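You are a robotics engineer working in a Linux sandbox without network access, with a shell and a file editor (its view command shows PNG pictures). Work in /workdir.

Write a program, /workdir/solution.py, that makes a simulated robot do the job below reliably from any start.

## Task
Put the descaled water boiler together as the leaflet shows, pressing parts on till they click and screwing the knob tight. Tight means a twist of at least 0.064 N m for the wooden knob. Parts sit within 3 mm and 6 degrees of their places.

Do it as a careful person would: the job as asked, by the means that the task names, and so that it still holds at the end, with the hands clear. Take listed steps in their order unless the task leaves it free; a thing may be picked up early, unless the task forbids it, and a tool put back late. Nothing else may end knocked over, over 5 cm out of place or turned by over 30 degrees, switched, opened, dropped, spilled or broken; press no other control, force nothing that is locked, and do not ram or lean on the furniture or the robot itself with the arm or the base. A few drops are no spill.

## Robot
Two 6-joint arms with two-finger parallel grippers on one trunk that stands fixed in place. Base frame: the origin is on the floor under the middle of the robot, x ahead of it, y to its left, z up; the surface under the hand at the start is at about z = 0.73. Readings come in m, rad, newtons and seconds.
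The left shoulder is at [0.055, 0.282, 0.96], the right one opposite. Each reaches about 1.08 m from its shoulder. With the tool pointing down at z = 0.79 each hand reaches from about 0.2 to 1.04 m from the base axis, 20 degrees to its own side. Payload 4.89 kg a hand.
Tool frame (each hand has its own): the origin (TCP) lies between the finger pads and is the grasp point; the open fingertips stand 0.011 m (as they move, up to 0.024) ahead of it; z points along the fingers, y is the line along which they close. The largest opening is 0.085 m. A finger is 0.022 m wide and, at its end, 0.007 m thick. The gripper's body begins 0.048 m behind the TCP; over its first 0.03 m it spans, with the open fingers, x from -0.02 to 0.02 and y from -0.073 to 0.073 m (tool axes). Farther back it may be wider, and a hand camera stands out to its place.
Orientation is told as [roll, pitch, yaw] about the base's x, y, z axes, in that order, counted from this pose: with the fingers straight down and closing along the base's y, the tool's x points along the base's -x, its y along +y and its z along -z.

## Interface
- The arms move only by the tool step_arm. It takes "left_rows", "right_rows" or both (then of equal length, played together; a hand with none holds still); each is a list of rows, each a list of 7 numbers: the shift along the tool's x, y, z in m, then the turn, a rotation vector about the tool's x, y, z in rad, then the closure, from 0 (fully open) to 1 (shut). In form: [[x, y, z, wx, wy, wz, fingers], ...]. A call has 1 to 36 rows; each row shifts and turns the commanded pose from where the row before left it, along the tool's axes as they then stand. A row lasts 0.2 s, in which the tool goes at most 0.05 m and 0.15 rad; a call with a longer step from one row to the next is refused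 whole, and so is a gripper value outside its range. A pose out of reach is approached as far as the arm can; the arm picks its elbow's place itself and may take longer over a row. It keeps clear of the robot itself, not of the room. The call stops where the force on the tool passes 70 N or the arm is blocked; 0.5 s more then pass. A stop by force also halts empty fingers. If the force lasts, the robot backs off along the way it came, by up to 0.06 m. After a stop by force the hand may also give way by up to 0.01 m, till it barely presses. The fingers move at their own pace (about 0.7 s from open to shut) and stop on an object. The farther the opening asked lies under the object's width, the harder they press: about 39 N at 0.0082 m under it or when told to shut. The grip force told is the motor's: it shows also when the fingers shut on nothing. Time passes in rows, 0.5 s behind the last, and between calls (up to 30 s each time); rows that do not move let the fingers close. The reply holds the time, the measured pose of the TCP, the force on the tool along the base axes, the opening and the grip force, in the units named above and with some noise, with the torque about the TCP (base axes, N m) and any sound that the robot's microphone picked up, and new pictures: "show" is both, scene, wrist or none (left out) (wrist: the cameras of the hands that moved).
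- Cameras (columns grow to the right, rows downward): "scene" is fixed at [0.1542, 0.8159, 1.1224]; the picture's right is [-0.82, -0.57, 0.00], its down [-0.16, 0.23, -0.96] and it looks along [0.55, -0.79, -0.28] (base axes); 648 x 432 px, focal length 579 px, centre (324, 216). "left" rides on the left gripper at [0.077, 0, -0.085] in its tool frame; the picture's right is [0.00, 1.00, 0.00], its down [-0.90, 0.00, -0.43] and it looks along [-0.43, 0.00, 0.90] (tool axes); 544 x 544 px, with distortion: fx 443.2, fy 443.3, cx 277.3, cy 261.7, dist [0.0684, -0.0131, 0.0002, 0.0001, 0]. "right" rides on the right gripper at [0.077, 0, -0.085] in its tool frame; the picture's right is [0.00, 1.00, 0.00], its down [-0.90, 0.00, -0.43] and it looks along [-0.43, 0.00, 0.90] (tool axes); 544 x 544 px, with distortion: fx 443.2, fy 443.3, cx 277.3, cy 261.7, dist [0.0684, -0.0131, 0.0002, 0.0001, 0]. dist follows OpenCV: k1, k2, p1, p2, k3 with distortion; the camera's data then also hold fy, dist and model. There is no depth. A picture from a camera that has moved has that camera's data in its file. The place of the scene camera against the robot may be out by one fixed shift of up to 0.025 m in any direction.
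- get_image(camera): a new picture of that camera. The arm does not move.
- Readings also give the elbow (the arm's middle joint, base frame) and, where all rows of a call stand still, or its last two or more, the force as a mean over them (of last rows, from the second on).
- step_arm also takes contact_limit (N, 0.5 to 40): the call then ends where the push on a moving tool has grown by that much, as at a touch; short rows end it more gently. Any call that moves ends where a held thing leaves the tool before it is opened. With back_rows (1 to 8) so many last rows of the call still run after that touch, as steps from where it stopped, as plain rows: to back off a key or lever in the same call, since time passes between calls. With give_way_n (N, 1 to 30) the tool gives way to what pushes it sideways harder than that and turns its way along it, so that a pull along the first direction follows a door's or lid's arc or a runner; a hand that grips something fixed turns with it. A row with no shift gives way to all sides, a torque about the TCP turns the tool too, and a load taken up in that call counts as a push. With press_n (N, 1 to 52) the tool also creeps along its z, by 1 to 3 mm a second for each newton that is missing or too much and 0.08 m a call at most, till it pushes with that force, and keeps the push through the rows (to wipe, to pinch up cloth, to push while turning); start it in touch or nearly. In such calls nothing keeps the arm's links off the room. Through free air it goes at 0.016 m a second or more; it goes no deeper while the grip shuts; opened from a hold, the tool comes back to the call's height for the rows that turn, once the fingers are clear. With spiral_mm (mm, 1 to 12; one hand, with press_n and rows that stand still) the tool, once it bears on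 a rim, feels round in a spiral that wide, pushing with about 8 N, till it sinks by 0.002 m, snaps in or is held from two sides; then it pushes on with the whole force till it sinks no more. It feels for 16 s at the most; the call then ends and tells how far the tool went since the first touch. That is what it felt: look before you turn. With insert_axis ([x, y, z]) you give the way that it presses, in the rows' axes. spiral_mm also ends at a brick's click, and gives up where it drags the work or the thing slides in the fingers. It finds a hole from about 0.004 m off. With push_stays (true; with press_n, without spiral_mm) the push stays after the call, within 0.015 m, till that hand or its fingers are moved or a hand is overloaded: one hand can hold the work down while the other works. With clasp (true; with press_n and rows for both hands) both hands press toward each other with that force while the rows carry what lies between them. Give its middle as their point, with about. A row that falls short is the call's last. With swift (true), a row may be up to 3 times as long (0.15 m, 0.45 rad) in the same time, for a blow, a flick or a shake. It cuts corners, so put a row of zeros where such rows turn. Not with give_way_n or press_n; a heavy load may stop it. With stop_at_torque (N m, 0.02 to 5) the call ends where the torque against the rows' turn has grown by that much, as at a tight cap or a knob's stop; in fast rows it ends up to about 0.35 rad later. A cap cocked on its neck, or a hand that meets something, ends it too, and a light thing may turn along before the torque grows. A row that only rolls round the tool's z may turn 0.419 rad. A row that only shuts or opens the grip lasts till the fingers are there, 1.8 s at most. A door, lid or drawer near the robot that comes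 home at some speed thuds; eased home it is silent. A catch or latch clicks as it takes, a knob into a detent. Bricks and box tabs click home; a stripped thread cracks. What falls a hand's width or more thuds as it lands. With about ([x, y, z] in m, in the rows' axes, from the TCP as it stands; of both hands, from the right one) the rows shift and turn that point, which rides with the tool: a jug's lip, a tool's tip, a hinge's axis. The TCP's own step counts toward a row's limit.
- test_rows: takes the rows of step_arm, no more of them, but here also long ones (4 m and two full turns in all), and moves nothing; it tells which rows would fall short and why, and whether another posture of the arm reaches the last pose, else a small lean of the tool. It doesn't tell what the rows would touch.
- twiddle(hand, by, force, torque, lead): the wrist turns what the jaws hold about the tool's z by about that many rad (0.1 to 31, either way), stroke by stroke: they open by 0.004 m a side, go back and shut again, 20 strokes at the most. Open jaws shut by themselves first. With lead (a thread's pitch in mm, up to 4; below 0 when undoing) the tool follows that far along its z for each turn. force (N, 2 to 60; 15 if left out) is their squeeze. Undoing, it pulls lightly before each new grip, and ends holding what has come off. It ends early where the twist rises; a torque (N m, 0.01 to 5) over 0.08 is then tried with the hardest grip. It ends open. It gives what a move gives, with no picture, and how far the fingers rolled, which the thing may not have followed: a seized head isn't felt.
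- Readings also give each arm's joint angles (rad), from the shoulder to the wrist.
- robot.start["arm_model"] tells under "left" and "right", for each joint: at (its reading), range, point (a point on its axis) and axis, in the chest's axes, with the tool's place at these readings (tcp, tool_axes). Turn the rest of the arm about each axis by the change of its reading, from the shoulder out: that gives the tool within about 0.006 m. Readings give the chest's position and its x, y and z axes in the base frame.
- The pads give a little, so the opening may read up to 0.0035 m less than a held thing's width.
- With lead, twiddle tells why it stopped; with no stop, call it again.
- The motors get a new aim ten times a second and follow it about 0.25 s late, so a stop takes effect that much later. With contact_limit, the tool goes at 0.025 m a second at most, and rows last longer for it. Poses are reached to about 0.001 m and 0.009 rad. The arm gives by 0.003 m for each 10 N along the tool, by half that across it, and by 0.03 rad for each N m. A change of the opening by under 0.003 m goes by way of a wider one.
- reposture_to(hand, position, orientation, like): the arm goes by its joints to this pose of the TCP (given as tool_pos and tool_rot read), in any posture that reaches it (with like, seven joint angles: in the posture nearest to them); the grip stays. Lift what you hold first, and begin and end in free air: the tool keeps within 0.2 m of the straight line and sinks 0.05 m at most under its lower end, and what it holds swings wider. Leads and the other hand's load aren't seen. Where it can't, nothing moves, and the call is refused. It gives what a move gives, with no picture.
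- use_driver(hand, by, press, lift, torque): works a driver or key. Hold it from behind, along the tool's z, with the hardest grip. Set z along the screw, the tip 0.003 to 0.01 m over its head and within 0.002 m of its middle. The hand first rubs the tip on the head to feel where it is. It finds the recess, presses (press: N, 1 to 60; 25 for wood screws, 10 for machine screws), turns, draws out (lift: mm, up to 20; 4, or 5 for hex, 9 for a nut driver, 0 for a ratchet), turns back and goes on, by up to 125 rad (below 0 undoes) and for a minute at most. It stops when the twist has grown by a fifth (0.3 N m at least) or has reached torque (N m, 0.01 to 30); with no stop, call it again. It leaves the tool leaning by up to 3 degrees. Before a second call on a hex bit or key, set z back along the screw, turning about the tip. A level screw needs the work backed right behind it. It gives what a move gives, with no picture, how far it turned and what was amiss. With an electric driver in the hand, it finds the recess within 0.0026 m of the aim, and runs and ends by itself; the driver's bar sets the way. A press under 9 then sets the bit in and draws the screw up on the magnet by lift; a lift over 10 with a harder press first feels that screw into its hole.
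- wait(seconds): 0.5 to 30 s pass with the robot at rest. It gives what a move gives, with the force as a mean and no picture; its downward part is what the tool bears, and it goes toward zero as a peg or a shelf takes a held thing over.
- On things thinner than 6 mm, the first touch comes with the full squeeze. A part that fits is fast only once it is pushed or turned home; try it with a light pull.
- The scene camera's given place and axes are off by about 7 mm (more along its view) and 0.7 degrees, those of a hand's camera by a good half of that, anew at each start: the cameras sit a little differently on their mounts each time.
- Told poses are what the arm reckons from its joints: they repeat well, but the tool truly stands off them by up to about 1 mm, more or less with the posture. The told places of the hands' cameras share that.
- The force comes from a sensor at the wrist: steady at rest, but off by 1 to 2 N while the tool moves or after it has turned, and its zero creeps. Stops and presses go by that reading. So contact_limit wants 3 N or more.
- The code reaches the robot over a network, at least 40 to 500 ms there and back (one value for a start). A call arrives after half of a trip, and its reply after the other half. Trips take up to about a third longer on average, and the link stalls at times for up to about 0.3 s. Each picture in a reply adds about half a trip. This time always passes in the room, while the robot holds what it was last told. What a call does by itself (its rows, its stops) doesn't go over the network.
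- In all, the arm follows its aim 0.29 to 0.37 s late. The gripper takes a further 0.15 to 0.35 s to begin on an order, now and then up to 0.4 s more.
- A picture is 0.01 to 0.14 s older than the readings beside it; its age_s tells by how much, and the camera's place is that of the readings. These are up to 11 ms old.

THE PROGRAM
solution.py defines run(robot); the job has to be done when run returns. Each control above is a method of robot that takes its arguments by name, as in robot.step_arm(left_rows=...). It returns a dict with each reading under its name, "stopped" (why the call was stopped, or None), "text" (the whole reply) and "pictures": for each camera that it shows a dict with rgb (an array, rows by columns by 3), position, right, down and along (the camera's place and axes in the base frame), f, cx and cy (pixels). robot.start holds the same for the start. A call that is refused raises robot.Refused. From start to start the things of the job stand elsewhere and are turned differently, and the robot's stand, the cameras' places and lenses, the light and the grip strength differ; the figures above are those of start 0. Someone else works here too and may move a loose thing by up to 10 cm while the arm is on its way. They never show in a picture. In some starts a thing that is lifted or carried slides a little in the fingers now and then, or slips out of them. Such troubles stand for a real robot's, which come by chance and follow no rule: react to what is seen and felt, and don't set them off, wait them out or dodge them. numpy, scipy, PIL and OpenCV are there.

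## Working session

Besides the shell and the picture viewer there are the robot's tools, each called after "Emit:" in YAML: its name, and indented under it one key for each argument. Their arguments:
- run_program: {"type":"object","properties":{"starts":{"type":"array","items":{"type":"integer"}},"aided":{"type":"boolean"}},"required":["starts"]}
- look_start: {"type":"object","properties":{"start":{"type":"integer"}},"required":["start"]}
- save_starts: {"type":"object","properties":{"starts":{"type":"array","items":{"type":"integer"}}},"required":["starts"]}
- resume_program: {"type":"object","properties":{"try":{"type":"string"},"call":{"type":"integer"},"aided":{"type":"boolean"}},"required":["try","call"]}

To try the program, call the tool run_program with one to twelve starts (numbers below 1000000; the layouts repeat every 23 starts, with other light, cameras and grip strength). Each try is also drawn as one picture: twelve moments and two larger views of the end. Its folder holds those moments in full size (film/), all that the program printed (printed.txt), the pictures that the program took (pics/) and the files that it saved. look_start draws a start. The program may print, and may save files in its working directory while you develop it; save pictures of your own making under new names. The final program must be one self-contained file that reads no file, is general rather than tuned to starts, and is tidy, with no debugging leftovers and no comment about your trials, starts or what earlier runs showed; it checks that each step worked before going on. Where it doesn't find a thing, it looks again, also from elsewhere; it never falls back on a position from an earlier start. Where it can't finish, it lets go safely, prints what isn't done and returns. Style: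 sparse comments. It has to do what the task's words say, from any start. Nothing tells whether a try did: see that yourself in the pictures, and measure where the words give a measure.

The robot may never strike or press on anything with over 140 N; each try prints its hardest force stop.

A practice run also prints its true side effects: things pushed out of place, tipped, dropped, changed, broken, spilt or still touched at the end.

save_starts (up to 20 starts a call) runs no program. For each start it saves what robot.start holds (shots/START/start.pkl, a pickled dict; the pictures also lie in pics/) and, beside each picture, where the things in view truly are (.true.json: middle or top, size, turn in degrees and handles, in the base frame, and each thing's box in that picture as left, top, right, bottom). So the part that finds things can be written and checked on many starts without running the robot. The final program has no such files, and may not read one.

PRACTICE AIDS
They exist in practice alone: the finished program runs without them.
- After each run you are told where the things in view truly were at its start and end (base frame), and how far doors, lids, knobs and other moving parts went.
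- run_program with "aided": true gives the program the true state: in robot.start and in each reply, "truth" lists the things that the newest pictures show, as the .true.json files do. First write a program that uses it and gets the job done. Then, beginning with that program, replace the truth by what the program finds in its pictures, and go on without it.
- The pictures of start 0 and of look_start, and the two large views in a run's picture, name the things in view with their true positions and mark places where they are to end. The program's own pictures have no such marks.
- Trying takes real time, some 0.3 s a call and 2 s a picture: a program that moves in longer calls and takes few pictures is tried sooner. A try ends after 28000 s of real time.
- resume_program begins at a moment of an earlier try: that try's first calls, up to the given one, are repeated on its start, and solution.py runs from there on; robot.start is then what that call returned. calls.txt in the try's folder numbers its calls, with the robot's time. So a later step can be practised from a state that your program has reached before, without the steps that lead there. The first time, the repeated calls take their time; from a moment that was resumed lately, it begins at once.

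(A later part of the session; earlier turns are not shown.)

```bash
cd /workdir; grep -v "  mv" runs/011_start1/log.txt | head -32 | cut -c1-230; awk '/plan/{c++} c==1' runs/011_start1/log.txt | grep "  mv" | head -22 | cut -c1-150
```

```text
0 boards ['[0.6014 0.2971 0.73  ] 0.5', '[ 0.602  -0.2417  0.73  ] 0.9'] body [0.6539 0.0332 0.73  ] -94.0
0 spot scale filter [0.598 0.242 0.75 ] 0.61 3
0 spot steam tube [0.5322 0.2075 0.788 ] 0.73 2
0 spot lid [0.703 0.377 0.75 ] 0.71 3
0 spot handle [ 0.607 -0.199  0.75 ] 0.54 3
0 spot handle [0.547 0.284 0.75 ] 0.3 2
0 spot handle [0.979 0.101 0.75 ] 0.26 3
0 spot handle [0.676 0.17  0.75 ] 0.1 3
0 spot handle [ 0.997 -0.421  0.75 ] 0.25 3
0 spot handle [ 0.841 -0.061  0.75 ] 0.27 3
0 spot handle [0.973 0.293 0.75 ] 0.14 3
0 spot handle [0.712 0.476 0.75 ] 0.18 3
0 spot knob [0.568 0.353 0.75 ] 0.77 2
0 spot lamp lens [ 0.691 -0.214  0.75 ] 0.54 3
0 spot switch cover [ 0.475 -0.379  0.75 ] 0.67 2
63 body 14 0.58 [ 0.2 -1.1] 0.4
86 body 17 0.66 [0.6 1.8] -0.5
94 close scale filter 20 [(0.72, 0.4), (0.28, -0.0), (0.24, 0.3), (0.24, 0.0), (0.21, 0.4)] 1 [0.6086 0.1886 0.7404] [103.6  69.4  -0.3] TRUTH [0.7 1.5 1.3] tilt 69.4/69
94 direct scale filter 1.01
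94 plan ('left', array([-8.9,  0. , 66.7]), array([ 0.71,  0.  , -0.71]), array([ 0.1 , -0.4 , -0.91]), array([-0.21,  0.89, -0.41]))
99 hover 22 0.67 [0.  1.1]
111 in hand 23 0.59 [ 0.2  0.1 -0.1] [ 0. -0.  0.] TRUTH [0.6 1.4 2.3] tilt 0.2/1
111 body 23 0.69 [-0.   0.2] 0.3
114 in hand 24 0.61 [ 0.1  0.  -0.1] [ 0.  0. -0.] TRUTH [0.6 1.  1.8] tilt 0.3/1
114 body 24 0.68 [-0.3 -0. ] -0.2
119 probe 0 0 over 36.5 low 35.4 [0.3 0.5] 
128 body 25 0.66 [ 0.2 -0.3] -0.1
128 sits 25 0.61 [0.1 0.  0.4]
136 push 10 0.1 
139 push 22 0.1 
144 push 38 0.1 
144 TROUBLE the scale filter did not go home
99    mv l 9  [0.595  0.2466 0.8021] err [0.4 0.4 0. ] 3 F [ 1. -2.  2.] gap 45.3  
101    mv l 2 5 [0.5945 0.247  0.7719] err [ 0.1 -0.2 -0.2] 6 F [ 0.  0. -0.] gap 45.3  
104    mv l 1  [0.5944 0.2471 0.7718] err [-0.1 -0.  -0.2] 2 F [0. 0. 0.] gap 36.1  
105    mv l 3  [0.5946 0.2472 0.8068] err [ 0.2  0.1 -0.1] 1 F [ 0.  0. -1.] gap 36.1  
111    mv l 26  [0.659  0.0812 0.9507] err [ 0.8 -0.4 -0.9] 5 F [-1.  3. -4.] gap 36.1  
114    mv l 2 4 [0.6581 0.0818 0.9081] err [ 0.1 -0.1 -0.3] 7 F [-0. -0.  0.] gap 36.1  
115    mv l 1  [0.6581 0.0819 0.9068] err [0.2 0.  0.1] 4 F [-0. -0.  0.] gap 36.1  
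119    mv l 17 3 [0.6582 0.0824 0.8947] err [0.3 0.5 1. ] 4 F [ 0. -0. -0.] gap 36.1  
121    mv l 1  [0.6582 0.0823 0.8947] err [0.2 0.2 0.6] 7 F [-0.  0. -1.] gap 44.9  
122    mv l 3  [0.6596 0.1071 0.9192] err [-0.2  0.3  0.1] 4 F [ 0. -0. -1.] gap 44.9  
128    mv l 25  [0.6567 0.0676 0.9533] err [-0.2 -0.3  0.2] 6 F [ 0. -2.  3.] gap 44.9  
130    mv l 1  [0.6566 0.0676 0.9533] err [-0.2 -0.2  0.1] 3 F [ 0. -2.  3.] gap 0.0  
134    mv l 2 4 [0.657  0.0676 0.8877] err [-0.1 -0.   0.6] 6 F [-0. -0.  0.] gap 0.0  
136    mv l 10 10 [0.6573 0.0676 0.8822] err [ 0.2 -0.   6.1] 3 F [-0.  0.  1.] gap 0.0 row 10 (left hand): the force on the tool changed by as much a
139    mv l 12 22 [0.6573 0.0676 0.8822] err [ 0.1 -0.  13.3] 2 F [-0.  0.  2.] gap 0.0 row 11 (left hand): the force on the tool changed by as much a
144    mv l 20 38 [0.6575 0.0675 0.8822] err [ 0.3 -0.1 22.9] 2 F [-1.  1.  3.] gap 0.0 row 18 (left hand): the force on the tool changed by as much a
144    mv l 1  [0.6572 0.0676 0.9209] err [-0.1  0.  -1.3] 4 F [ 0.  0. -0.] gap 0.0  
146    mv l 1  [0.6573 0.0676 0.9214] err [ 0.   0.  -0.3] 3 F [ 0. -0. -0.] gap 9.9  
148    mv l 3  [0.657  0.0677 0.9564] err [-0.3  0.1 -0.2] 2 F [ 0. -0. -1.] gap 9.9  
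154    mv l 9  [0.6004 0.2215 0.831 ] err [ 0.1 -0.   0. ] 4 F [0. 0. 0.] gap 85.1  
158    mv l 17  [0.601  0.222  0.8309] err [ 0.7  0.5 -0.1] 8 F [-1.  0. -2.] gap 85.1  
163    mv l 3  [0.601  0.2219 0.8309] err [ 0.7  0.4 -0.1] 3 F [-0.  1. -2.] gap 85.1  
```

```bash
cd /workdir && wc -l src/*.py dev/rec.py && cat src/a_base.py src/b_shape.py src/c_parts.py
```

```text
   92 src/a_base.py
  152 src/b_shape.py
  130 src/c_parts.py
  131 src/d_view.py
  217 src/e_fit.py
  117 src/f_hand.py
   78 src/g_room.py
  114 src/h_grip.py
  355 src/i_job.py
   33 dev/rec.py
 1419 total
"""Puts the water boiler together: filter, steam tube, handle, switch cover, lamp lens, lid, knob."""
import functools
import itertools

import cv2
import numpy as np
from scipy import ndimage
from scipy.spatial import ConvexHull, cKDTree
from scipy.spatial.transform import Rotation

MM = 1e-3
DEG = np.pi / 180
X, Y, Z = np.eye(3)
DOWN = np.diag([-1.0, 1.0, -1.0])
TABLE = 0.73
BOARD_TOP = TABLE + 8 * MM
WIDE = 0.085


class Trouble(Exception):
    """A step did not work out."""


# ---------------------------------------------------------------- poses

def unit(v):
    v = np.asarray(v, float)
    return v / np.maximum(np.linalg.norm(v, axis=-1, keepdims=True), 1e-12)


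def norm(v):
    return np.linalg.norm(v, axis=-1)


def wrap(a):
    return (a + np.pi) % (2 * np.pi) - np.pi


def rot(vec):
    return cv2.Rodrigues(np.asarray(vec, float))[0]


def rotvec(R):
    return Rotation.from_matrix(R[:3, :3]).as_rotvec()


def pose(p=(0, 0, 0), R=None):
    T = np.eye(4)
    T[:3, 3] = p
    if R is not None:
        T[:3, :3] = R
    return T


def inv(T):
    return pose(-T[:3, :3].T @ T[:3, 3], T[:3, :3].T)


def apply(T, pts):
    return np.asarray(pts, float) @ T[:3, :3].T + T[:3, 3]


def shifted(T, d):
    return pose(T[:3, 3] + d, T[:3, :3])


def turned(T, vec, about):
    R = rot(vec)
    return pose(R @ (T[:3, 3] - about) + about, R @ T[:3, :3])


def frame(z, y):
    z = unit(z)
    y = unit(y - z * np.dot(y, z))
    return np.column_stack([np.cross(y, z), y, z])


def swing(a, b):
    """The shortest turn that takes direction a to b, as a rotation vector."""
    a, b = unit(a), unit(b)
    axis = np.cross(a, b)
    if norm(axis) < 1e-9 and a @ b < 0:
        return np.pi * unit(np.cross(a, X if abs(a[0]) < 0.9 else Y))
    return unit(axis) * np.arctan2(norm(axis), a @ b)


def heading(v):
    return np.arctan2(v[1], v[0])


def level(a):
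    return np.array([np.cos(a), np.sin(a), 0.0])


# ---------------------------------------------------------------- shapes (given in mm)

def box(xs, ys, zs):
    return np.array(list(itertools.product(xs, ys, zs)), float)


def slab(xz, half):
    return np.array([(x, y, z) for x, z in xz for y in (-half, half)], float)


def rectangle(xs, ys, z):
    return [(xs[0], ys[0], z), (xs[1], ys[0], z), (xs[1], ys[1], z), (xs[0], ys[1], z), (xs[0], ys[0], z)]


def dotted(a, b, gap):
    n = max(1, int(round(norm(b - a) / gap)))
    return a + np.outer((np.arange(n) + 0.5) / n, b - a), np.tile(unit(b - a), (n, 1))


def ring(x, r, z, gap):
    a = np.linspace(0, 2 * np.pi, int(np.clip(2 * np.pi * r / gap, 12, 140)), endpoint=False)
    return (np.column_stack([x + r * np.cos(a), r * np.sin(a), z + 0 * a]),
            np.column_stack([-np.sin(a), np.cos(a), 0 * a]))


def skin(blocks, gap):
    """Points about gap apart all over the blocks, in metres."""
    pts = []
    for block in blocks:
        for a, b, c in block[ConvexHull(block).simplices]:
            n = int(2 * norm([b - a, c - a, c - b]).max() / gap) + 1
            i, j = np.triu_indices(n + 1)
            pts.append(a + np.outer(i, b - a) / n + np.outer(n - j, c - a) / n)
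    pts = np.vstack([*blocks, *pts])
    return pts[np.unique(np.rint(pts / gap), axis=0, return_index=True)[1]] * MM


class Shape:
    """Convex blocks and turned profiles (x of the axis, [(r, z), ...]), plus drawn lines, rings and wire hoops."""

    def __init__(self, blocks=(), lathes=(), lines=(), rings=(), hoops=(), plain=(), gap=1.2, smooth=False):
        self.gap = gap * MM
        self.hoops = [(*ring(0, r * MM, z * MM, self.gap), wire * MM) for r, z, wire in hoops]
        self.blocks = [np.asarray(b, float) * MM for b in (*blocks, *plain)]
        self.lathes = [(x * MM, np.asarray(p, float) * MM) for x, p in lathes]
        hulls = [ConvexHull(b) for b in self.blocks]
        self.planes = [np.unique(h.equations.round(7), axis=0) for h in hulls]
        edges = [np.zeros((2, 0, 3))] + [self.creases(h) for h in hulls[:len(blocks)]]
        for line in lines:
            line = np.asarray(line, float) * MM
            edges += [dotted(a, b, self.gap) for a, b in zip(line, line[1:])]
        edges += [ring(x * MM, r * MM, z * MM, self.gap) for x, r, z in rings]
        self.points = np.vstack([e[0] for e in edges])
        self.tangents = np.vstack([e[1] for e in edges])
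        self.bends = [(*ring(x * MM, b[0] * MM, b[1] * MM, self.gap), np.subtract(b, a), np.subtract(c, b))
                      for x, p in lathes for a, b, c in zip(p, p[1:], p[2:]) if smooth and (x, *b) not in rings]
        self.pieces = list(self.blocks)
        for x, profile in self.lathes:
            for a, b in zip(profile, profile[1:]):
                if a[1] != b[1]:
                    self.pieces.append(np.vstack([ring(x, *a, 3 * MM)[0], ring(x, *b, 3 * MM)[0]]))
        self.corners = np.vstack(self.pieces)
        self.middle = (self.corners.min(0) + self.corners.max(0)) / 2

    def creases(self, hull):
        found = []
        for i, neighbours in enumerate(hull.neighbors):
            for k, j in enumerate(neighbours):
                if j > i and hull.equations[i, :3] @ hull.equations[j, :3] < 0.94:
                    found.append(dotted(*hull.points[np.delete(hull.simplices[i], k)], self.gap))
        pts, tans = np.vstack([f[0] for f in found]), np.vstack([f[1] for f in found])
        u = unit(np.cross(tans, [0.31, 0.53, 0.79]))
        v = np.cross(tans, u)
        filled = sum(self.contains(pts + 0.2 * MM * (np.cos(a) * u + np.sin(a) * v)).astype(int)
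                     for a in np.arange(24) * np.pi / 12)
        sharp = (abs(filled - 12) > 1) & (filled < 23)
        return pts[sharp], tans[sharp]

    def contains(self, pts):
        inside = np.zeros(len(pts), bool)
        for planes in self.planes:
            inside |= (pts @ planes[:, :3].T + planes[:, 3] < 1e-7).all(1)
        for x, profile in self.lathes:
            r, z = np.hypot(pts[:, 0] - x, pts[:, 1]), pts[:, 2]
            odd = np.zeros(len(pts), bool)
            for (r0, z0), (r1, z1) in zip(profile, np.roll(profile, -1, 0)):
                if z0 != z1:
                    odd ^= ((z0 > z) != (z1 > z)) & (r < r0 + (z - z0) * (r1 - r0) / (z1 - z0))
            inside |= odd
        return inside

    def meets(self, pts):
        return self.contains(pts[((pts > self.corners.min(0)) & (pts < self.corners.max(0))).all(1)]).any()

    def hides(self, pts, eye):
        ray = unit(eye - pts)
        start = pts + 0.3 * MM * ray
        reach = norm(eye - pts)
        hidden = np.zeros(len(pts), bool)
        with np.errstate(divide="ignore", invalid="ignore"):
            for planes in self.planes:
                rate = ray @ planes[:, :3].T
                t = -(start @ planes[:, :3].T + planes[:, 3] + 0.02 * MM) / rate
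                enter = np.where(rate < 0, t, 0).max(1)
                hidden |= (np.maximum(enter, 0) < np.where(rate >= 0, t, np.inf).min(1)) & (enter < reach)
            for x, profile in self.lathes:
                q = start - x * X
                for (r0, z0), (r1, z1) in zip(profile, profile[1:]):
                    if z0 == z1:
                        t = (z0 - q[:, 2]) / ray[:, 2]
                        r = norm(q[:, :2] + t[:, None] * ray[:, :2])
                        hidden |= (t > 0) & (t < reach) & (r >= min(r0, r1)) & (r < max(r0, r1))
                        continue
                    slope = (r1 - r0) / (z1 - z0)
                    r, dr = r0 - 0.03 * MM + slope * (q[:, 2] - z0), slope * ray[:, 2]
                    a = (ray[:, :2] ** 2).sum(1) - dr ** 2
                    b = (q[:, :2] * ray[:, :2]).sum(1) - r * dr
                    root = np.sqrt(b * b - a * ((q[:, :2] ** 2).sum(1) - r * r))
                    for t in ((-b - root) / a, (-b + root) / a):
                        z = q[:, 2] + t * ray[:, 2]
                        hidden |= (t > 0) & (t < reach) & (z > min(z0, z1)) & (z < max(z0, z1))
        return hidden

    def outline(self, eye):
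        """Points and directions of the edges seen from eye, in the shape's own frame."""
        pts, tans = [self.points], [self.tangents]
        for p, t, wire in self.hoops:
            across = wire * unit(np.cross(t, eye - p))
            pts += [p + across, p - across]
            tans += [t, t]
        for p, t, *faces in self.bends:
            before, after = (((dz * np.cross(t, Z) - dr * Z) * (eye - p)).sum(1) for dr, dz in faces)
            pts.append(p[before * after < 0])
            tans.append(t[before * after < 0])
        for x, profile in self.lathes:
            e = eye - x * X
            for (r0, z0), (r1, z1) in zip(profile, profile[1:]):
                if z1 - z0 < 2 * MM:
                    continue
                cosine = (r0 + (r1 - r0) / (z1 - z0) * (e[2] - z0)) / max(norm(e[:2]), 1e-9)
                if abs(cosine) < 1:
                    for sign in (-1, 1):
                        out = level(heading(e) + sign * np.arccos(cosine))
                        p, t = dotted(x * X + r0 * out + z0 * Z, x * X + r1 * out + z1 * Z,
                                      max(self.gap, (z1 - z0) / 40))
                        pts.append(p)
                        tans.append(t)
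        pts, tans = np.vstack(pts), np.vstack(tans)
        seen = ~self.hides(pts, eye) & (abs((unit(eye - pts) * tans).sum(1)) < 0.97)
        return pts[seen], tans[seen]


def body_shape():
    blocks = [box((54, 81.8), (-10.7, 10.7), (104.5, 122)), box((61, 81.8), (-10.7, 10.7), (9, 30))]
    lines = [rectangle((67.55, 76.45), (-6.4, 6.4), z) for z in (30, 122)]
    lines.append([(-49, 21.5, 139.2), (-79.2, 0, 139.2), (-49, -21.5, 139.2)])
    for s in (-1, 1):
        blocks.append(box((-47.8, -34.1), (13.9 * s, 22.5 * s), (58, 107.8)))
        lines += [[(x, 13.9 * s, 60), (x, 13.9 * s, 106)] for x in (-41.3, -37.3)]
    wall = [(0, 12), (63.6, 12), (63.6, 22.5), (61.1, 22.5), (54.5, 127), (53, 128.9), (51.5, 128), (59, 24), (0, 24)]
    return Shape(blocks, [(0, wall)], lines, [(0, 61.2, 22.5), (30, 2.6, 35.2)], [(51.4, 138.1, 2.3)],
                 [[(-78, 0, 138.5), (-52, 19, 138.5), (-52, -19, 138.5), (-56, 0, 105)]], gap=1.5)


def filter_shape():
    plate = [(x, s * y, z) for x in (-1.75, 1.75) for s in (-1, 1) for y, z in ((18, 65.6), (18, 2.2), (15.8, 0))]
    mesh = [[(x, y, z) for y, z, _ in rectangle((-14.1, 14.1), (6.6, 46.9), 0)] for x in (-1.75, 1.75)]
    return Shape([plate, box((1.75, 20), (-7, 7), (49.7, 62))], lines=mesh)


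def handle_shape():
    sides = [[(61, 122.2), (61, 140), (119.2, 140), (119.2, 122.2)],
             [(119.2, 140), (127.1, 140), (134.9, 132.5), (138.8, 117.5), (119.2, 110)],
             [(138.8, 117.5), (119.2, 110), (135.8, 54.5), (118.4, 62)],
             [(135.8, 54.5), (118.4, 62), (116.9, 30.2), (105.5, 44.7)],
             [(116.9, 30.2), (105.5, 44.7), (66.7, 30.2), (66.7, 44.7)]]
    pegs = [box((68.1, 75.9), (-5.8, 5.8), zs) for zs in ((107.6, 122.2), (13.2, 30.2))]
    return Shape([slab(s, 12) for s in sides] + pegs, lines=[rectangle((93.7, 116.3), (-6.3, 6.3), 140)],
                 rings=[(74.6, 4, 140)], gap=1.5)


def turned_shape(profile, rings, gap=1.2):
    return Shape(lathes=[(0, [(0, 0), *profile, (0, profile[-1][1])])], rings=[(0, r, z) for r, z in rings],
                 gap=gap, smooth=True)


def board_shape(holders, **marks):
    return Shape([box((-135, 135), (-145, 145), (0, 8)), *holders], gap=3, **marks)


def finger_tip(gap):
    """How far the fingertips stand ahead of the TCP at this opening."""
    return np.sqrt(0.05715 ** 2 - (gap / 2 - 0.0049) ** 2) - 0.0326


def pad_shape(gap):
    z, lines, plain = finger_tip(gap) / MM + 0.15, [], []
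    for s in (-1, 1):
        inner, seam, outer = (s * (gap / MM / 2 + d) for d in (-0.05, 1.5, 6.55))
        lines += [[(11, seam, z - 4), (11, seam, z - 37.4), (11, outer, z - 37.4), (11, outer, z - 4)],
                  [(7, inner, z), (-7, inner, z)], [(-11, inner, z - 4), (-11, inner, z - 37.4)],
                  [(9.6, inner, z - 1.4), (9.6, outer, z - 1.4)]]
        plain.append(box((-11, 11), (inner, outer), (z - 37.4, z - 4)))
    return Shape(lines=lines, plain=plain, gap=0.9)


def finger_blocks(gap):
    y, z = gap / MM / 2, finger_tip(gap) / MM
    link = [(x, v, w) for half, v, w in ((14, y + 1, z - 36), (14, y + 33, z - 41), (20, 8, -70), (14, 64 + y / 4, -72))
            for x in (-half, half)]
    finger = [box((-11, 11), (y, y + 6.8), (z - 38, z)), box((-8, 8), (y + 6, y + 13), (z - 38, z - 6.5)), np.array(link)]
    return finger + [block * (1, -1, 1) for block in finger]


class Side:
    """A place to grip a part: its middle, the closing line, the width, and the half sizes of the bearing patch."""

    def __init__(self, middle, across, width, half, up=Z, cost=0):
        self.T, self.width, self.cost = pose(np.array(middle) * MM, frame(up, across)), width * MM, cost
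        xs, zs = (np.linspace(-h, h, min(2 * int(h) + 1, 15)) for h in half)
        self.patch = box(xs, [0], zs) * MM


class Kind:
    """A part, in mm and degrees.

    seat: its place in the body's frame; it meets that place entry higher up, coming in from aside.
    spins: how many turns about its z look alike; rests: the sides it can lie on, handiest first.
    floor, lean: the lowest level of the fingers and the greatest lean of the tool while it goes on.
    press: where the fingertips press it home, if the grip cannot; drop: how far the fingers may reach under it when
    it is laid down.
    tint: log(red / green), log(blue / green), their leeway, and whether it is lighter or darker than its ground.
    """

    def __init__(self, name, shape, seat, entry, spins, rests, sides, floor, lean, tint, press=None, aside=0, drop=-1):
        self.name, self.shape, self.seat = name, shape, pose(np.array(seat) * MM)
        self.spins = [pose(R=rot(Z * 2 * np.pi * i / spins)) for i in range(spins)]
        self.round = spins > 2
        self.rests, self.sides, self.tint = unit(rests), sides, tint
        self.entry, self.aside, self.floor, self.lean = entry * MM, aside * MM, floor * MM, lean * DEG
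        self.drop = drop * MM
        self.press = press and np.array(press) * MM
        self.size = np.median(np.ptp(shape.corners, axis=0))


BODY = body_shape()
BULK = Shape(lathes=[(0, [(0, 0), (64, 0), (64, 23), (61, 23), (58, 70), (55, 141), (0, 141)])],
             plain=[block / MM for block in BODY.blocks])
LID_BOARD = board_shape([box((-96, -44), (-9, 9), (8, 28))], lines=[rectangle((-88.6, -51.4), (-2.4, 2.4), 28)])
HANDLE_BOARD = board_shape([box((-83, -57), (-88, -52), (8, 16)), box((39, 61), (-81, -59), (8, 16))],
                           lines=[rectangle((-76.3, -63.7), (-81.3, -58.7), 16)])
PEG = np.array([-70, -89, 8]) * MM

FILTER = Kind("scale filter", filter_shape(), seat=(-39.3, 0, 62), entry=46, spins=1,
              rests=[(0.93, 0, -0.36), -X, (0.52, 0.85, 0), (0.52, -0.85, 0)],
              sides=[Side((0, 0, 55), Y, 36, (0, 10)), Side((13, 0, 56), Y, 14, (6, 5), cost=0.3),
                     Side((0, 0, 32.8), Z, 65.6, (15, 0), X, 0.5)],
              floor=44, lean=50, tint=(-0.45, 0.38, 0.25, 0), press=(5.3, 0, 65.6), drop=6)
TUBE = Kind("steam tube", turned_shape([(6.8, 0), (6.8, 103)], [(6.8, 0), (6.8, 103), (4.2, 103)]),
            seat=(30, 0, 23), entry=13, spins=24, rests=[-Z, X], sides=[Side((0, 0, 94), Y, 13.6, (0, 8))],
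            floor=84, lean=5, tint=(0, -0.08, 0.16, 1))
HANDLE = Kind("handle", handle_shape(), seat=(0, 0, 0), entry=17, aside=28, spins=1, rests=[Y, -Y],
              sides=[Side((127.8, 0, 82), X, 19.5, (11, 11), (0.03, 0, 1))],
              floor=40, lean=50, tint=(-0.03, 0, 0.25, -1), press=(72, 0, 140))
COVER = Kind("switch cover", Shape([box((-13.2, 13.2), (-8.4, 8.4), (9, 19)), box((-10.9, 10.9), (-5.8, 5.8), (0, 9))]),
             seat=(105, 0, 131), entry=9, spins=2, rests=[-Z, Y, X, Z],
             sides=[Side((0, 0, 14), Y, 16.8, (12, 4)), Side((0, 0, 14), X, 26.4, (7, 4), cost=0.2)],
             floor=7, lean=60, tint=(-0.03, 0, 0.16, 1), press=(0, 0, 19))
LENS = Kind("lamp lens", turned_shape([(3, 0), (3.5, 1), (3.5, 8), (6.8, 8), (6.8, 18.2), (5, 19.2), (2.5, 20)],
                                      [(3, 0), (6.8, 8)], 1),
            seat=(74.6, 0, 132), entry=8, spins=24, rests=[-Z, X, Z], sides=[Side((0, 0, 13.2), Y, 14, (0, 4))],
            floor=6, lean=60, tint=(0.8, -0.95, 0.45, 0), press=(0, 0, 20))
LID = Kind("lid", turned_shape([(47, 0), (47, 7), (53.7, 7), (53.7, 11.2), (35, 17), (13.9, 18), (13.9, 28), (2.5, 28),
                                (2.5, 36.6)], [(47, 0), (53.7, 7), (53.7, 11.2), (13.9, 18), (13.9, 28), (2.5, 36.6)]),
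           seat=(0, 0, 133), entry=7, spins=24, rests=[-Z], sides=[Side((0, 0, 23), Y, 27.8, (0, 4))],
           floor=19, lean=5, tint=(-0.03, 0, 0.25, -1))
KNOB = Kind("knob", turned_shape([(9.8, 0), (10, 2), (14.8, 10), (14.8, 21.5), (14.2, 22.6)], [(2.9, 0), (14.2, 22.6)]),
            seat=(0, 0, 161), entry=9, spins=24, rests=[-Z, X, Z], sides=[Side((0, 0, 15.7), Y, 29.6, (0, 5))],
            floor=8, lean=5, tint=(0.34, -0.52, 0.16, 0))
KINDS = [FILTER, TUBE, HANDLE, COVER, LENS, LID, KNOB]
```

```bash
cd /workdir && cat src/d_view.py src/e_fit.py
```

```text
# ---------------------------------------------------------------- pictures

def sample(image, uv):
    flat = np.ascontiguousarray(uv, np.float32).reshape(-1, 2)
    padded = np.vstack([flat, np.zeros((-len(flat) % 512 or 512, 2), np.float32)]).reshape(-1, 512, 2)
    out = cv2.remap(image, padded, None, cv2.INTER_LINEAR, borderMode=cv2.BORDER_REPLICATE)
    return out.reshape((-1,) + image.shape[2:])[:len(flat)].reshape(uv.shape[:-1] + image.shape[2:])


class Mount:
    """How a camera truly sits against its told place."""

    def __init__(self):
        self.offset = np.eye(4)


class View:
    def __init__(self, picture, mount):
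        u, _, v = np.linalg.svd(np.column_stack([picture["right"], picture["down"], picture["along"]]))
        self.told = pose(picture["position"], u @ v)
        self.mount = mount
        self.focal = np.array([picture["f"], picture.get("fy", picture["f"])], float)
        self.centre = np.array([picture["cx"], picture["cy"]], float)
        self.dist = np.array(picture.get("dist", np.zeros(5)), float)
        self.rgb = np.asarray(picture["rgb"], np.uint8)
        self.size = np.array(self.rgb.shape[1::-1])
        self.free = np.ones(self.rgb.shape[:2], np.uint8)
        self.screens = []
        self._slopes, self._ridges = None, {}

    def between_fingers(self, tool, gap):
        fingers = Shape(plain=finger_blocks(gap))
        self.screens = [(fingers, tool)]
        self.free = 1 - cv2.dilate(self.silhouette(fingers, tool), np.ones((9, 9), np.uint8))

    @property
    def T(self):
        return self.told @ self.mount.offset

    @property
    def eye(self):
        return self.T[:3, 3]

    @property
    def slopes(self):
        if self._slopes is None:
            log = np.log(cv2.GaussianBlur(self.rgb.astype(np.float32), (0, 0), 0.7) + 25)
            self._slopes = [cv2.Sobel(log, cv2.CV_32F, dx, 1 - dx, scale=1 / 8) for dx in (1, 0)]
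        return self._slopes

    def pixels(self, q):
        x, y = (q[..., i] / np.maximum(q[..., 2], 0.01) for i in (0, 1))
        k1, k2, p1, p2, k3 = self.dist
        r2 = np.minimum(x * x + y * y, 1.5)
        k = 1 + r2 * (k1 + r2 * (k2 + r2 * k3))
        return np.stack([x * k + 2 * p1 * x * y + p2 * (r2 + 2 * x * x),
                         y * k + 2 * p2 * x * y + p1 * (r2 + 2 * y * y)], -1) * self.focal + self.centre

    def project(self, pts):
        return self.pixels(apply(inv(self.T), pts))

    def rays(self, uv):
        K = np.array([[self.focal[0], 0, self.centre[0]], [0, self.focal[1], self.centre[1]], [0, 0, 1]])
        xy = cv2.undistortPoints(np.asarray(uv, float).reshape(-1, 1, 2), K, self.dist)[:, 0]
        return unit(np.column_stack([xy, np.ones(len(xy))]) @ self.T[:3, :3].T)

    def on_level(self, uv, z):
        rays = self.rays(uv)
        return self.eye + rays * ((z - self.eye[2]) / np.minimum(rays[:, 2:], -1e-3))

    def shows(self, uv, margin=4):
        return ((uv > margin) & (uv < self.size - 1 - margin)).all(-1)

    def silhouette(self, shape, T):
        mask = np.zeros(self.rgb.shape[:2], np.uint8)
        for piece in shape.pieces:
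            uv = np.clip(self.project(apply(T, piece)), -4000, 4000)
            cv2.fillConvexPoly(mask, cv2.convexHull(np.int32(uv * 8)), 1, shift=3)
        return mask

    def edges_of(self, shape, T, others=()):
        """The visible edge points of a placed shape: in its frame, in pixels, and their pixel normals."""
        pts, tans = shape.outline(apply(inv(T), self.eye))
        world = apply(T, pts)
        uv = self.project(world)
        seen = self.shows(uv)
        for other, place in (*self.screens, *others):
            if other is not shape:
                seen &= ~other.hides(apply(inv(place), world), apply(inv(place), self.eye))
        pts, uv = pts[seen], uv[seen]
        along = unit(self.project(apply(T, pts + 0.1 * MM * tans[seen])) - uv)
        return pts, uv, np.column_stack([-along[:, 1], along[:, 0]])

    def contrast(self, uv, normals):
        gx, gy = (sample(g, uv) for g in self.slopes)
        nx, ny = normals[..., :1], normals[..., 1:]
        return np.maximum(norm(gx * nx + gy * ny) - 0.5 * norm(gy * nx - gx * ny), 0)

    def find_edges(self, uv, normals, reach):
        """Offset along each normal to the likeliest edge in the picture, and how clear it is."""
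        steps = np.arange(-np.ceil(reach) - 1, np.ceil(reach) + 1.1)
        along = np.column_stack([normals[:, 1], -normals[:, 0]])[:, None]
        line = uv[:, None] + steps[:, None] * normals[:, None]
        c = sum(self.contrast(line + s * along, normals[:, None]) for s in (-1, 0, 1)) / 3
        before, mid, after = c[:, :-2], c[:, 1:-1], c[:, 2:]
        clear = mid ** 2 / (mid ** 2 + 0.03 ** 2)
        merit = clear * mid ** 0.3 * np.exp(-(steps[1:-1] / reach) ** 2) * (mid >= before) * (mid > after)
        at = np.arange(len(uv)), merit.argmax(1)
        bend = np.minimum(before[at] - 2 * mid[at] + after[at], -1e-9)
        fine = np.clip(0.5 * (before[at] - after[at]) / bend, -0.5, 0.5)
        return steps[1:-1][at[1]] + fine, clear[at] * (merit[at] > 0)

    def ridges(self, slack):
        """For eight directions, how clear an edge runs within slack pixels of each pixel."""
        if not self._ridges:
            (gx, gy), maps = self.slopes, []
            for a in np.arange(8) * np.pi / 8:
                nx, ny = np.float32(level(a)[:2])
                c = np.maximum(norm(gx * nx + gy * ny) - 0.5 * norm(gy * nx - gx * ny), 0)
                before, after = (np.roll(c, (round(s * ny), round(s * nx)), (0, 1)) for s in (-1, 1))
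                maps.append(np.uint8(np.minimum(1000 * c, 255) * (c >= before) * (c >= after)))
            self._ridges[0] = np.array(maps)
        if slack not in self._ridges:
            disc = cv2.getStructuringElement(cv2.MORPH_ELLIPSE, (2 * slack + 1,) * 2)
            clear = np.uint8(255 - 255 / (1 + (np.arange(256) / (20 + 8 * slack)) ** 2))
            maps = np.array([cv2.GaussianBlur(clear[cv2.dilate(m, disc)], (0, 0), 0.5 * slack) for m in self._ridges[0]])
            maps[:, [0, -1]] = maps[:, :, [0, -1]] = 60
            self._ridges[slack] = maps
        return self._ridges[slack]


# ---------------------------------------------------------------- fitting shapes to pictures

UNITS = np.repeat([MM, DEG], 3)
FLAT = (10, 10, 0.01, 0.01, 0.01, 10)
LOOSE = (5, 5, 2, 4, 4, 10)


def edge_terms(view, shape, T, reach, others=()):
    """World points on the shape's edges, pixels per metre across them, their offsets and how clear they are."""
    pts, uv, normals = view.edges_of(shape, T, others)
    world = apply(T, pts)
    rate = ((view.project(world + 0.1 * MM * np.eye(3)[:, None]) - uv) * normals).sum(-1).T / (0.1 * MM)
    return (world, rate, *view.find_edges(uv, normals, reach))


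def leverage(world, rate, at):
    return np.hstack([rate @ at[:3, :3], np.cross(world - at[:3, 3], rate) @ at[:3, :3]]) * UNITS


def nudge(x):
    return pose(x[:3] * MM, rot(x[3:] * DEG))


def robust_step(J, offsets, clear, reach, spread, gone):
    prior, x = 1 / np.array(spread, float) ** 2, np.zeros(len(gone))
    for scale in (0.6, 0.4, 0.3):
        w = clear / (1 + ((offsets - J @ x) / (scale * reach)) ** 2)
        x = np.linalg.solve(J.T @ (J * w[:, None]) + np.diag(prior), J.T @ (w * offsets) - prior * gone)
    return x


def refine(shape, T, views, spread, reaches=(5, 3, 2, 1.5), others=(), at=None):
    """The pose near T that fits the edges best; spread (mm, degrees) is how free it is along and about the axes of at."""
    at = pose(apply(T, shape.middle)) if at is None else at
    gone = np.zeros(6)
    for reach in reaches:
        world, rate, offsets, clear = map(np.concatenate, zip(*(edge_terms(v, shape, T, reach, others) for v in views)))
        x = robust_step(leverage(world, rate, at), offsets, clear / (1 + len(clear) / (80 * len(views))), reach, spread, gone)
        gone += x
        T = at @ nudge(x) @ inv(at) @ T
    return T


def calibrate(views, body=None, reaches=(8, 5, 3, 2, 1.5)):
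    """Fits the camera's mount to the finger pads and, along with its pose, to the body."""
    mount, gone = views[0].mount, np.r_[np.zeros(6), views[0].mount.offset[:3, 3] / MM, rotvec(views[0].mount.offset) / DEG]
    for reach in reaches:
        terms = []
        for view in views:
            view.screens = []
            world, rate, offsets, clear = edge_terms(view, pad_shape(view.gap), view.tool, reach)
            terms.append((np.hstack([np.zeros((len(world), 6)), -leverage(world, rate, view.T)]), offsets, clear))
            view.between_fingers(view.tool, view.gap)
            if body is not None:
                world, rate, offsets, clear = edge_terms(view, BODY, body, reach)
                terms.append((np.hstack([leverage(world, rate, body), -leverage(world, rate, view.T)]), offsets, clear))
        x = robust_step(*map(np.concatenate, zip(*terms)), reach, (10, 10, 0.2, 0.03, 0.03, 10, 2, 2, 2, 0.1, 0.1, 0.1), gone)
        gone += x
        mount.offset = mount.offset @ nudge(x[6:])
        body = None if body is None else body @ nudge(x[:6])
    return body


def support(shape, T, views, others=()):
    """The share of the shape's edges that the pictures show."""
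    _, _, offsets, clear = map(np.concatenate, zip(*(edge_terms(v, shape, T, 2, others) for v in views)))
    return (clear * np.exp(-(offsets / 1.3) ** 2)).sum() / (len(clear) + 10)


def scan(shape, T, views, span, step, others=()):
    """The best level shift of a placed shape within span, and its score."""
    line = np.arange(-round(span / step), round(span / step) + 1) * step
    shifts = np.array([(x, y, 0) for x in line for y in line])
    total, count = np.zeros(len(shifts)), 8
    for view in views:
        pts, _, normals = view.edges_of(shape, T, others)
        if len(pts):
            skip = len(pts) // 70 + 1
            world, normals = apply(T, pts[::skip]), normals[::skip]
            slack = int(np.clip(round(0.7 * step * view.focal[0] / norm(world[0] - view.eye)), 1, 8))
            uv = np.clip(np.rint(view.project(world + shifts[:, None])), 0, view.size - 1).astype(int)
            turn = np.rint(heading(normals.T) * 8 / np.pi).astype(int) % 8
            total += skip * view.ridges(slack)[turn, uv[..., 1], uv[..., 0]].sum(1) / 255
            count += skip * len(world)
    return total.max() / count, shifted(T, shifts[total.argmax()])


def best(scored, n=1):
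    return [item for _, item in sorted(scored, key=lambda pair: -pair[0])[:n]]


def resting(kind, down, yaw, xy, z):
    T = pose(R=rot(Z * yaw) @ rot(swing(down, -Z)))
    return shifted(T, [*(xy[:2] - apply(T, kind.shape.middle)[:2]), z - apply(T, kind.shape.corners)[:, 2].min()])


def identify(kind, xy, levels, views, span, others=()):
    """Tries every way the part can lie near xy; gives the best supported poses with their support."""
    fits = []
    for down in kind.rests:
        turns = 1 if kind.round and abs(down[2]) > 0.99 else 36 if kind is HANDLE else 18
        tries = [scan(kind.shape, resting(kind, down, 2 * np.pi * i / turns, xy, z), views, span, max(2 * MM, span / 9), others)
                 for i in range(turns) for z in levels]
        for T in best(tries, 4):
            T = refine(kind.shape, T, views, FLAT, (8, 5, 4), others)
            T = refine(kind.shape, T, views, LOOSE, (6, 4, 3, 2, 1.5), others)
            fits.append((support(kind.shape, T, views, others), T))
    return fits


# ---------------------------------------------------------------- finding things

def likeness(view, tint):
    """For each pixel, how well it matches a tint."""
    red, blue, leeway, lighter = tint
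    rgb = cv2.blur(view.rgb, (3, 3))
    r, g, b = np.log(rgb.astype(np.float32) + 5).transpose(2, 0, 1)
    like = np.exp(-((r - g - red) ** 2 + (b - g - blue) ** 2) / leeway ** 2)
    if lighter > 0:
        like *= np.clip((b - np.log(cv2.medianBlur(rgb[..., 2], 151) + np.float32(5))) / 0.3, 0, 1)
    if lighter < 0:
        like *= np.clip((np.percentile(g, 75) - g - 0.6) / 0.5, 0, 1)
    return like


def table_map(views, images, z, screens, step=3 * MM):
    """Points at height z and the mean of what the images show there (nan where unseen)."""
    pts = np.dstack(np.meshgrid(np.arange(0.25, 1.05, step), np.arange(-0.7, 0.7, step), z, indexing="ij"))
    total, count = np.zeros((2, *pts.shape[:2]))
    for view, image in zip(views, images):
        free = view.free.copy()
        for screen in screens:
            free[view.silhouette(*screen) > 0] = 0
        uv = view.project(pts)
        seen = view.shows(uv) & (sample(free, uv) > 0)
        total += sample(image, uv) * seen
        count += seen
    return pts, total / np.where(count > 0, count + 0.2, np.nan)


def peaks(pts, values, apart, count):
    top = (values == ndimage.maximum_filter(values, 2 * int(apart) + 1)) & (values > 0.015)
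    return best(zip(values[top], pts[top]), count)


def outside(polygon, pts):
    """How far the points lie outside the convex hull of the polygon's corners, seen from above."""
    sides = ConvexHull(polygon[:, :2]).equations
    return (pts[..., :2] @ sides[:, :2].T + sides[:, 2]).max(-1)


def find_table(views):
    pts, like = table_map(views, [likeness(v, (0.09, -0.33, 0.2, 0)) for v in views], TABLE, (), 6 * MM)
    patches, _ = ndimage.label(ndimage.binary_opening(like > 0.4, iterations=2))
    return pts[patches == np.bincount(patches[patches > 0]).argmax()]


def candidates(kind, views, z, screens, area, likely):
    """Spots of the part's colour and size within area, those near the likely region first."""
    pts, like = table_map(views, [likeness(v, kind.tint) for v in views], z, screens)
    like, cells = np.nan_to_num(like) * (outside(area, pts) < 0.005), kind.size / (3 * MM)
    blobs = ndimage.gaussian_filter(like, 0.35 * cells) - 1.3 * ndimage.gaussian_filter(like, 1.2 * cells)
    return peaks(pts, blobs * np.interp(outside(likely, pts), (0.03, 0.15), (1, 0.4)), cells, 8)


def colour_match(kind, T, views):
    shares = []
    for view in views:
        inside = view.silhouette(kind.shape, T) * view.free > 0
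        shares.append(likeness(view, kind.tint)[inside].sum() / (inside.sum() + 1))
    return min(np.mean(shares) / 0.25, 1)


def seeing(views, point, screens, count=3):
    """The nearest views that show the point."""
    def shown(view):
        return view.shows(view.project(point), 15) and not any(
            shape.hides(apply(inv(T), [point]), apply(inv(T), view.eye))[0] for shape, T in (*screens, *view.screens))
    return best([(-norm(v.eye - point), v) for v in views if shown(v)], count)


def find_boards(views, screens):
    bluish = [np.clip(2 * likeness(v, (-0.1, 0.02, 0.25, 0)), 0, 1) * 2 - 1 for v in views]
    pts, like = table_map(views, bluish, BOARD_TOP, screens, 5 * MM)
    like, grid = np.float32(np.nan_to_num(like)), box(*[np.arange(-44, 45) * 5] * 2, [0])
    yaws, scores = np.arange(-44, 45, 2) * DEG, []
    for yaw in yaws:
        outside = (abs(grid @ rot(Z * yaw))[:, :2] - (135, 145)).max(1).reshape(89, 89)
        kernel = -np.clip(outside / 4, -1, 1) * (abs(outside) < 20)
        scores.append(cv2.filter2D(like, -1, kernel / abs(kernel).sum()))
    spots = np.dstack([pts[..., :2], yaws[np.argmax(scores, 0)]])
    boards = []
    for x, y, yaw in peaks(spots, np.max(scores, 0), 50, 2):
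        near = seeing(views, np.array([x, y, BOARD_TOP]), (), 4)
        T = refine(HANDLE_BOARD, pose((x, y, TABLE), rot(Z * yaw)), near, FLAT, (12, 8, 5, 3), screens)
        ways = [(shape, T @ pose(R=rot(Z * a))) for shape in (LID_BOARD, HANDLE_BOARD) for a in (0, np.pi)]
        boards += best([(support(*way, near, screens), way) for way in ways])
    return boards


def place_body(shape, T, views, others=()):
    """Finds the body's turn about an axis near T's; gives its support and pose."""
    tries = [scan(shape, T @ pose(R=rot(Z * a * DEG)), views, 2 * MM, 2 * MM, others) for a in range(0, 360, 5)]
    fits = [refine(shape, T, views, FLAT, others=others) for T in best(tries, 3)]
    return max(((support(shape, T, views, others), T) for T in fits), key=lambda pair: pair[0])


def find_body(shape, views, others=()):
    found = []
    for point in box(np.arange(0.44, 0.96, 0.08), np.arange(-0.28, 0.3, 0.08), [TABLE]):
        near = best([(-norm(v.project(point + 0.1 * Z) - v.size / 2), v) for v in views], 3)
        score, T = scan(shape, pose(point), near, 0.04, 4 * MM, others)
        found.append((score, (T, near)))
    fits = [place_body(shape, refine(shape, T, near, FLAT, (6, 4), others), near, others) for T, near in best(found, 3)]
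    return max(fits, key=lambda pair: pair[0])
```

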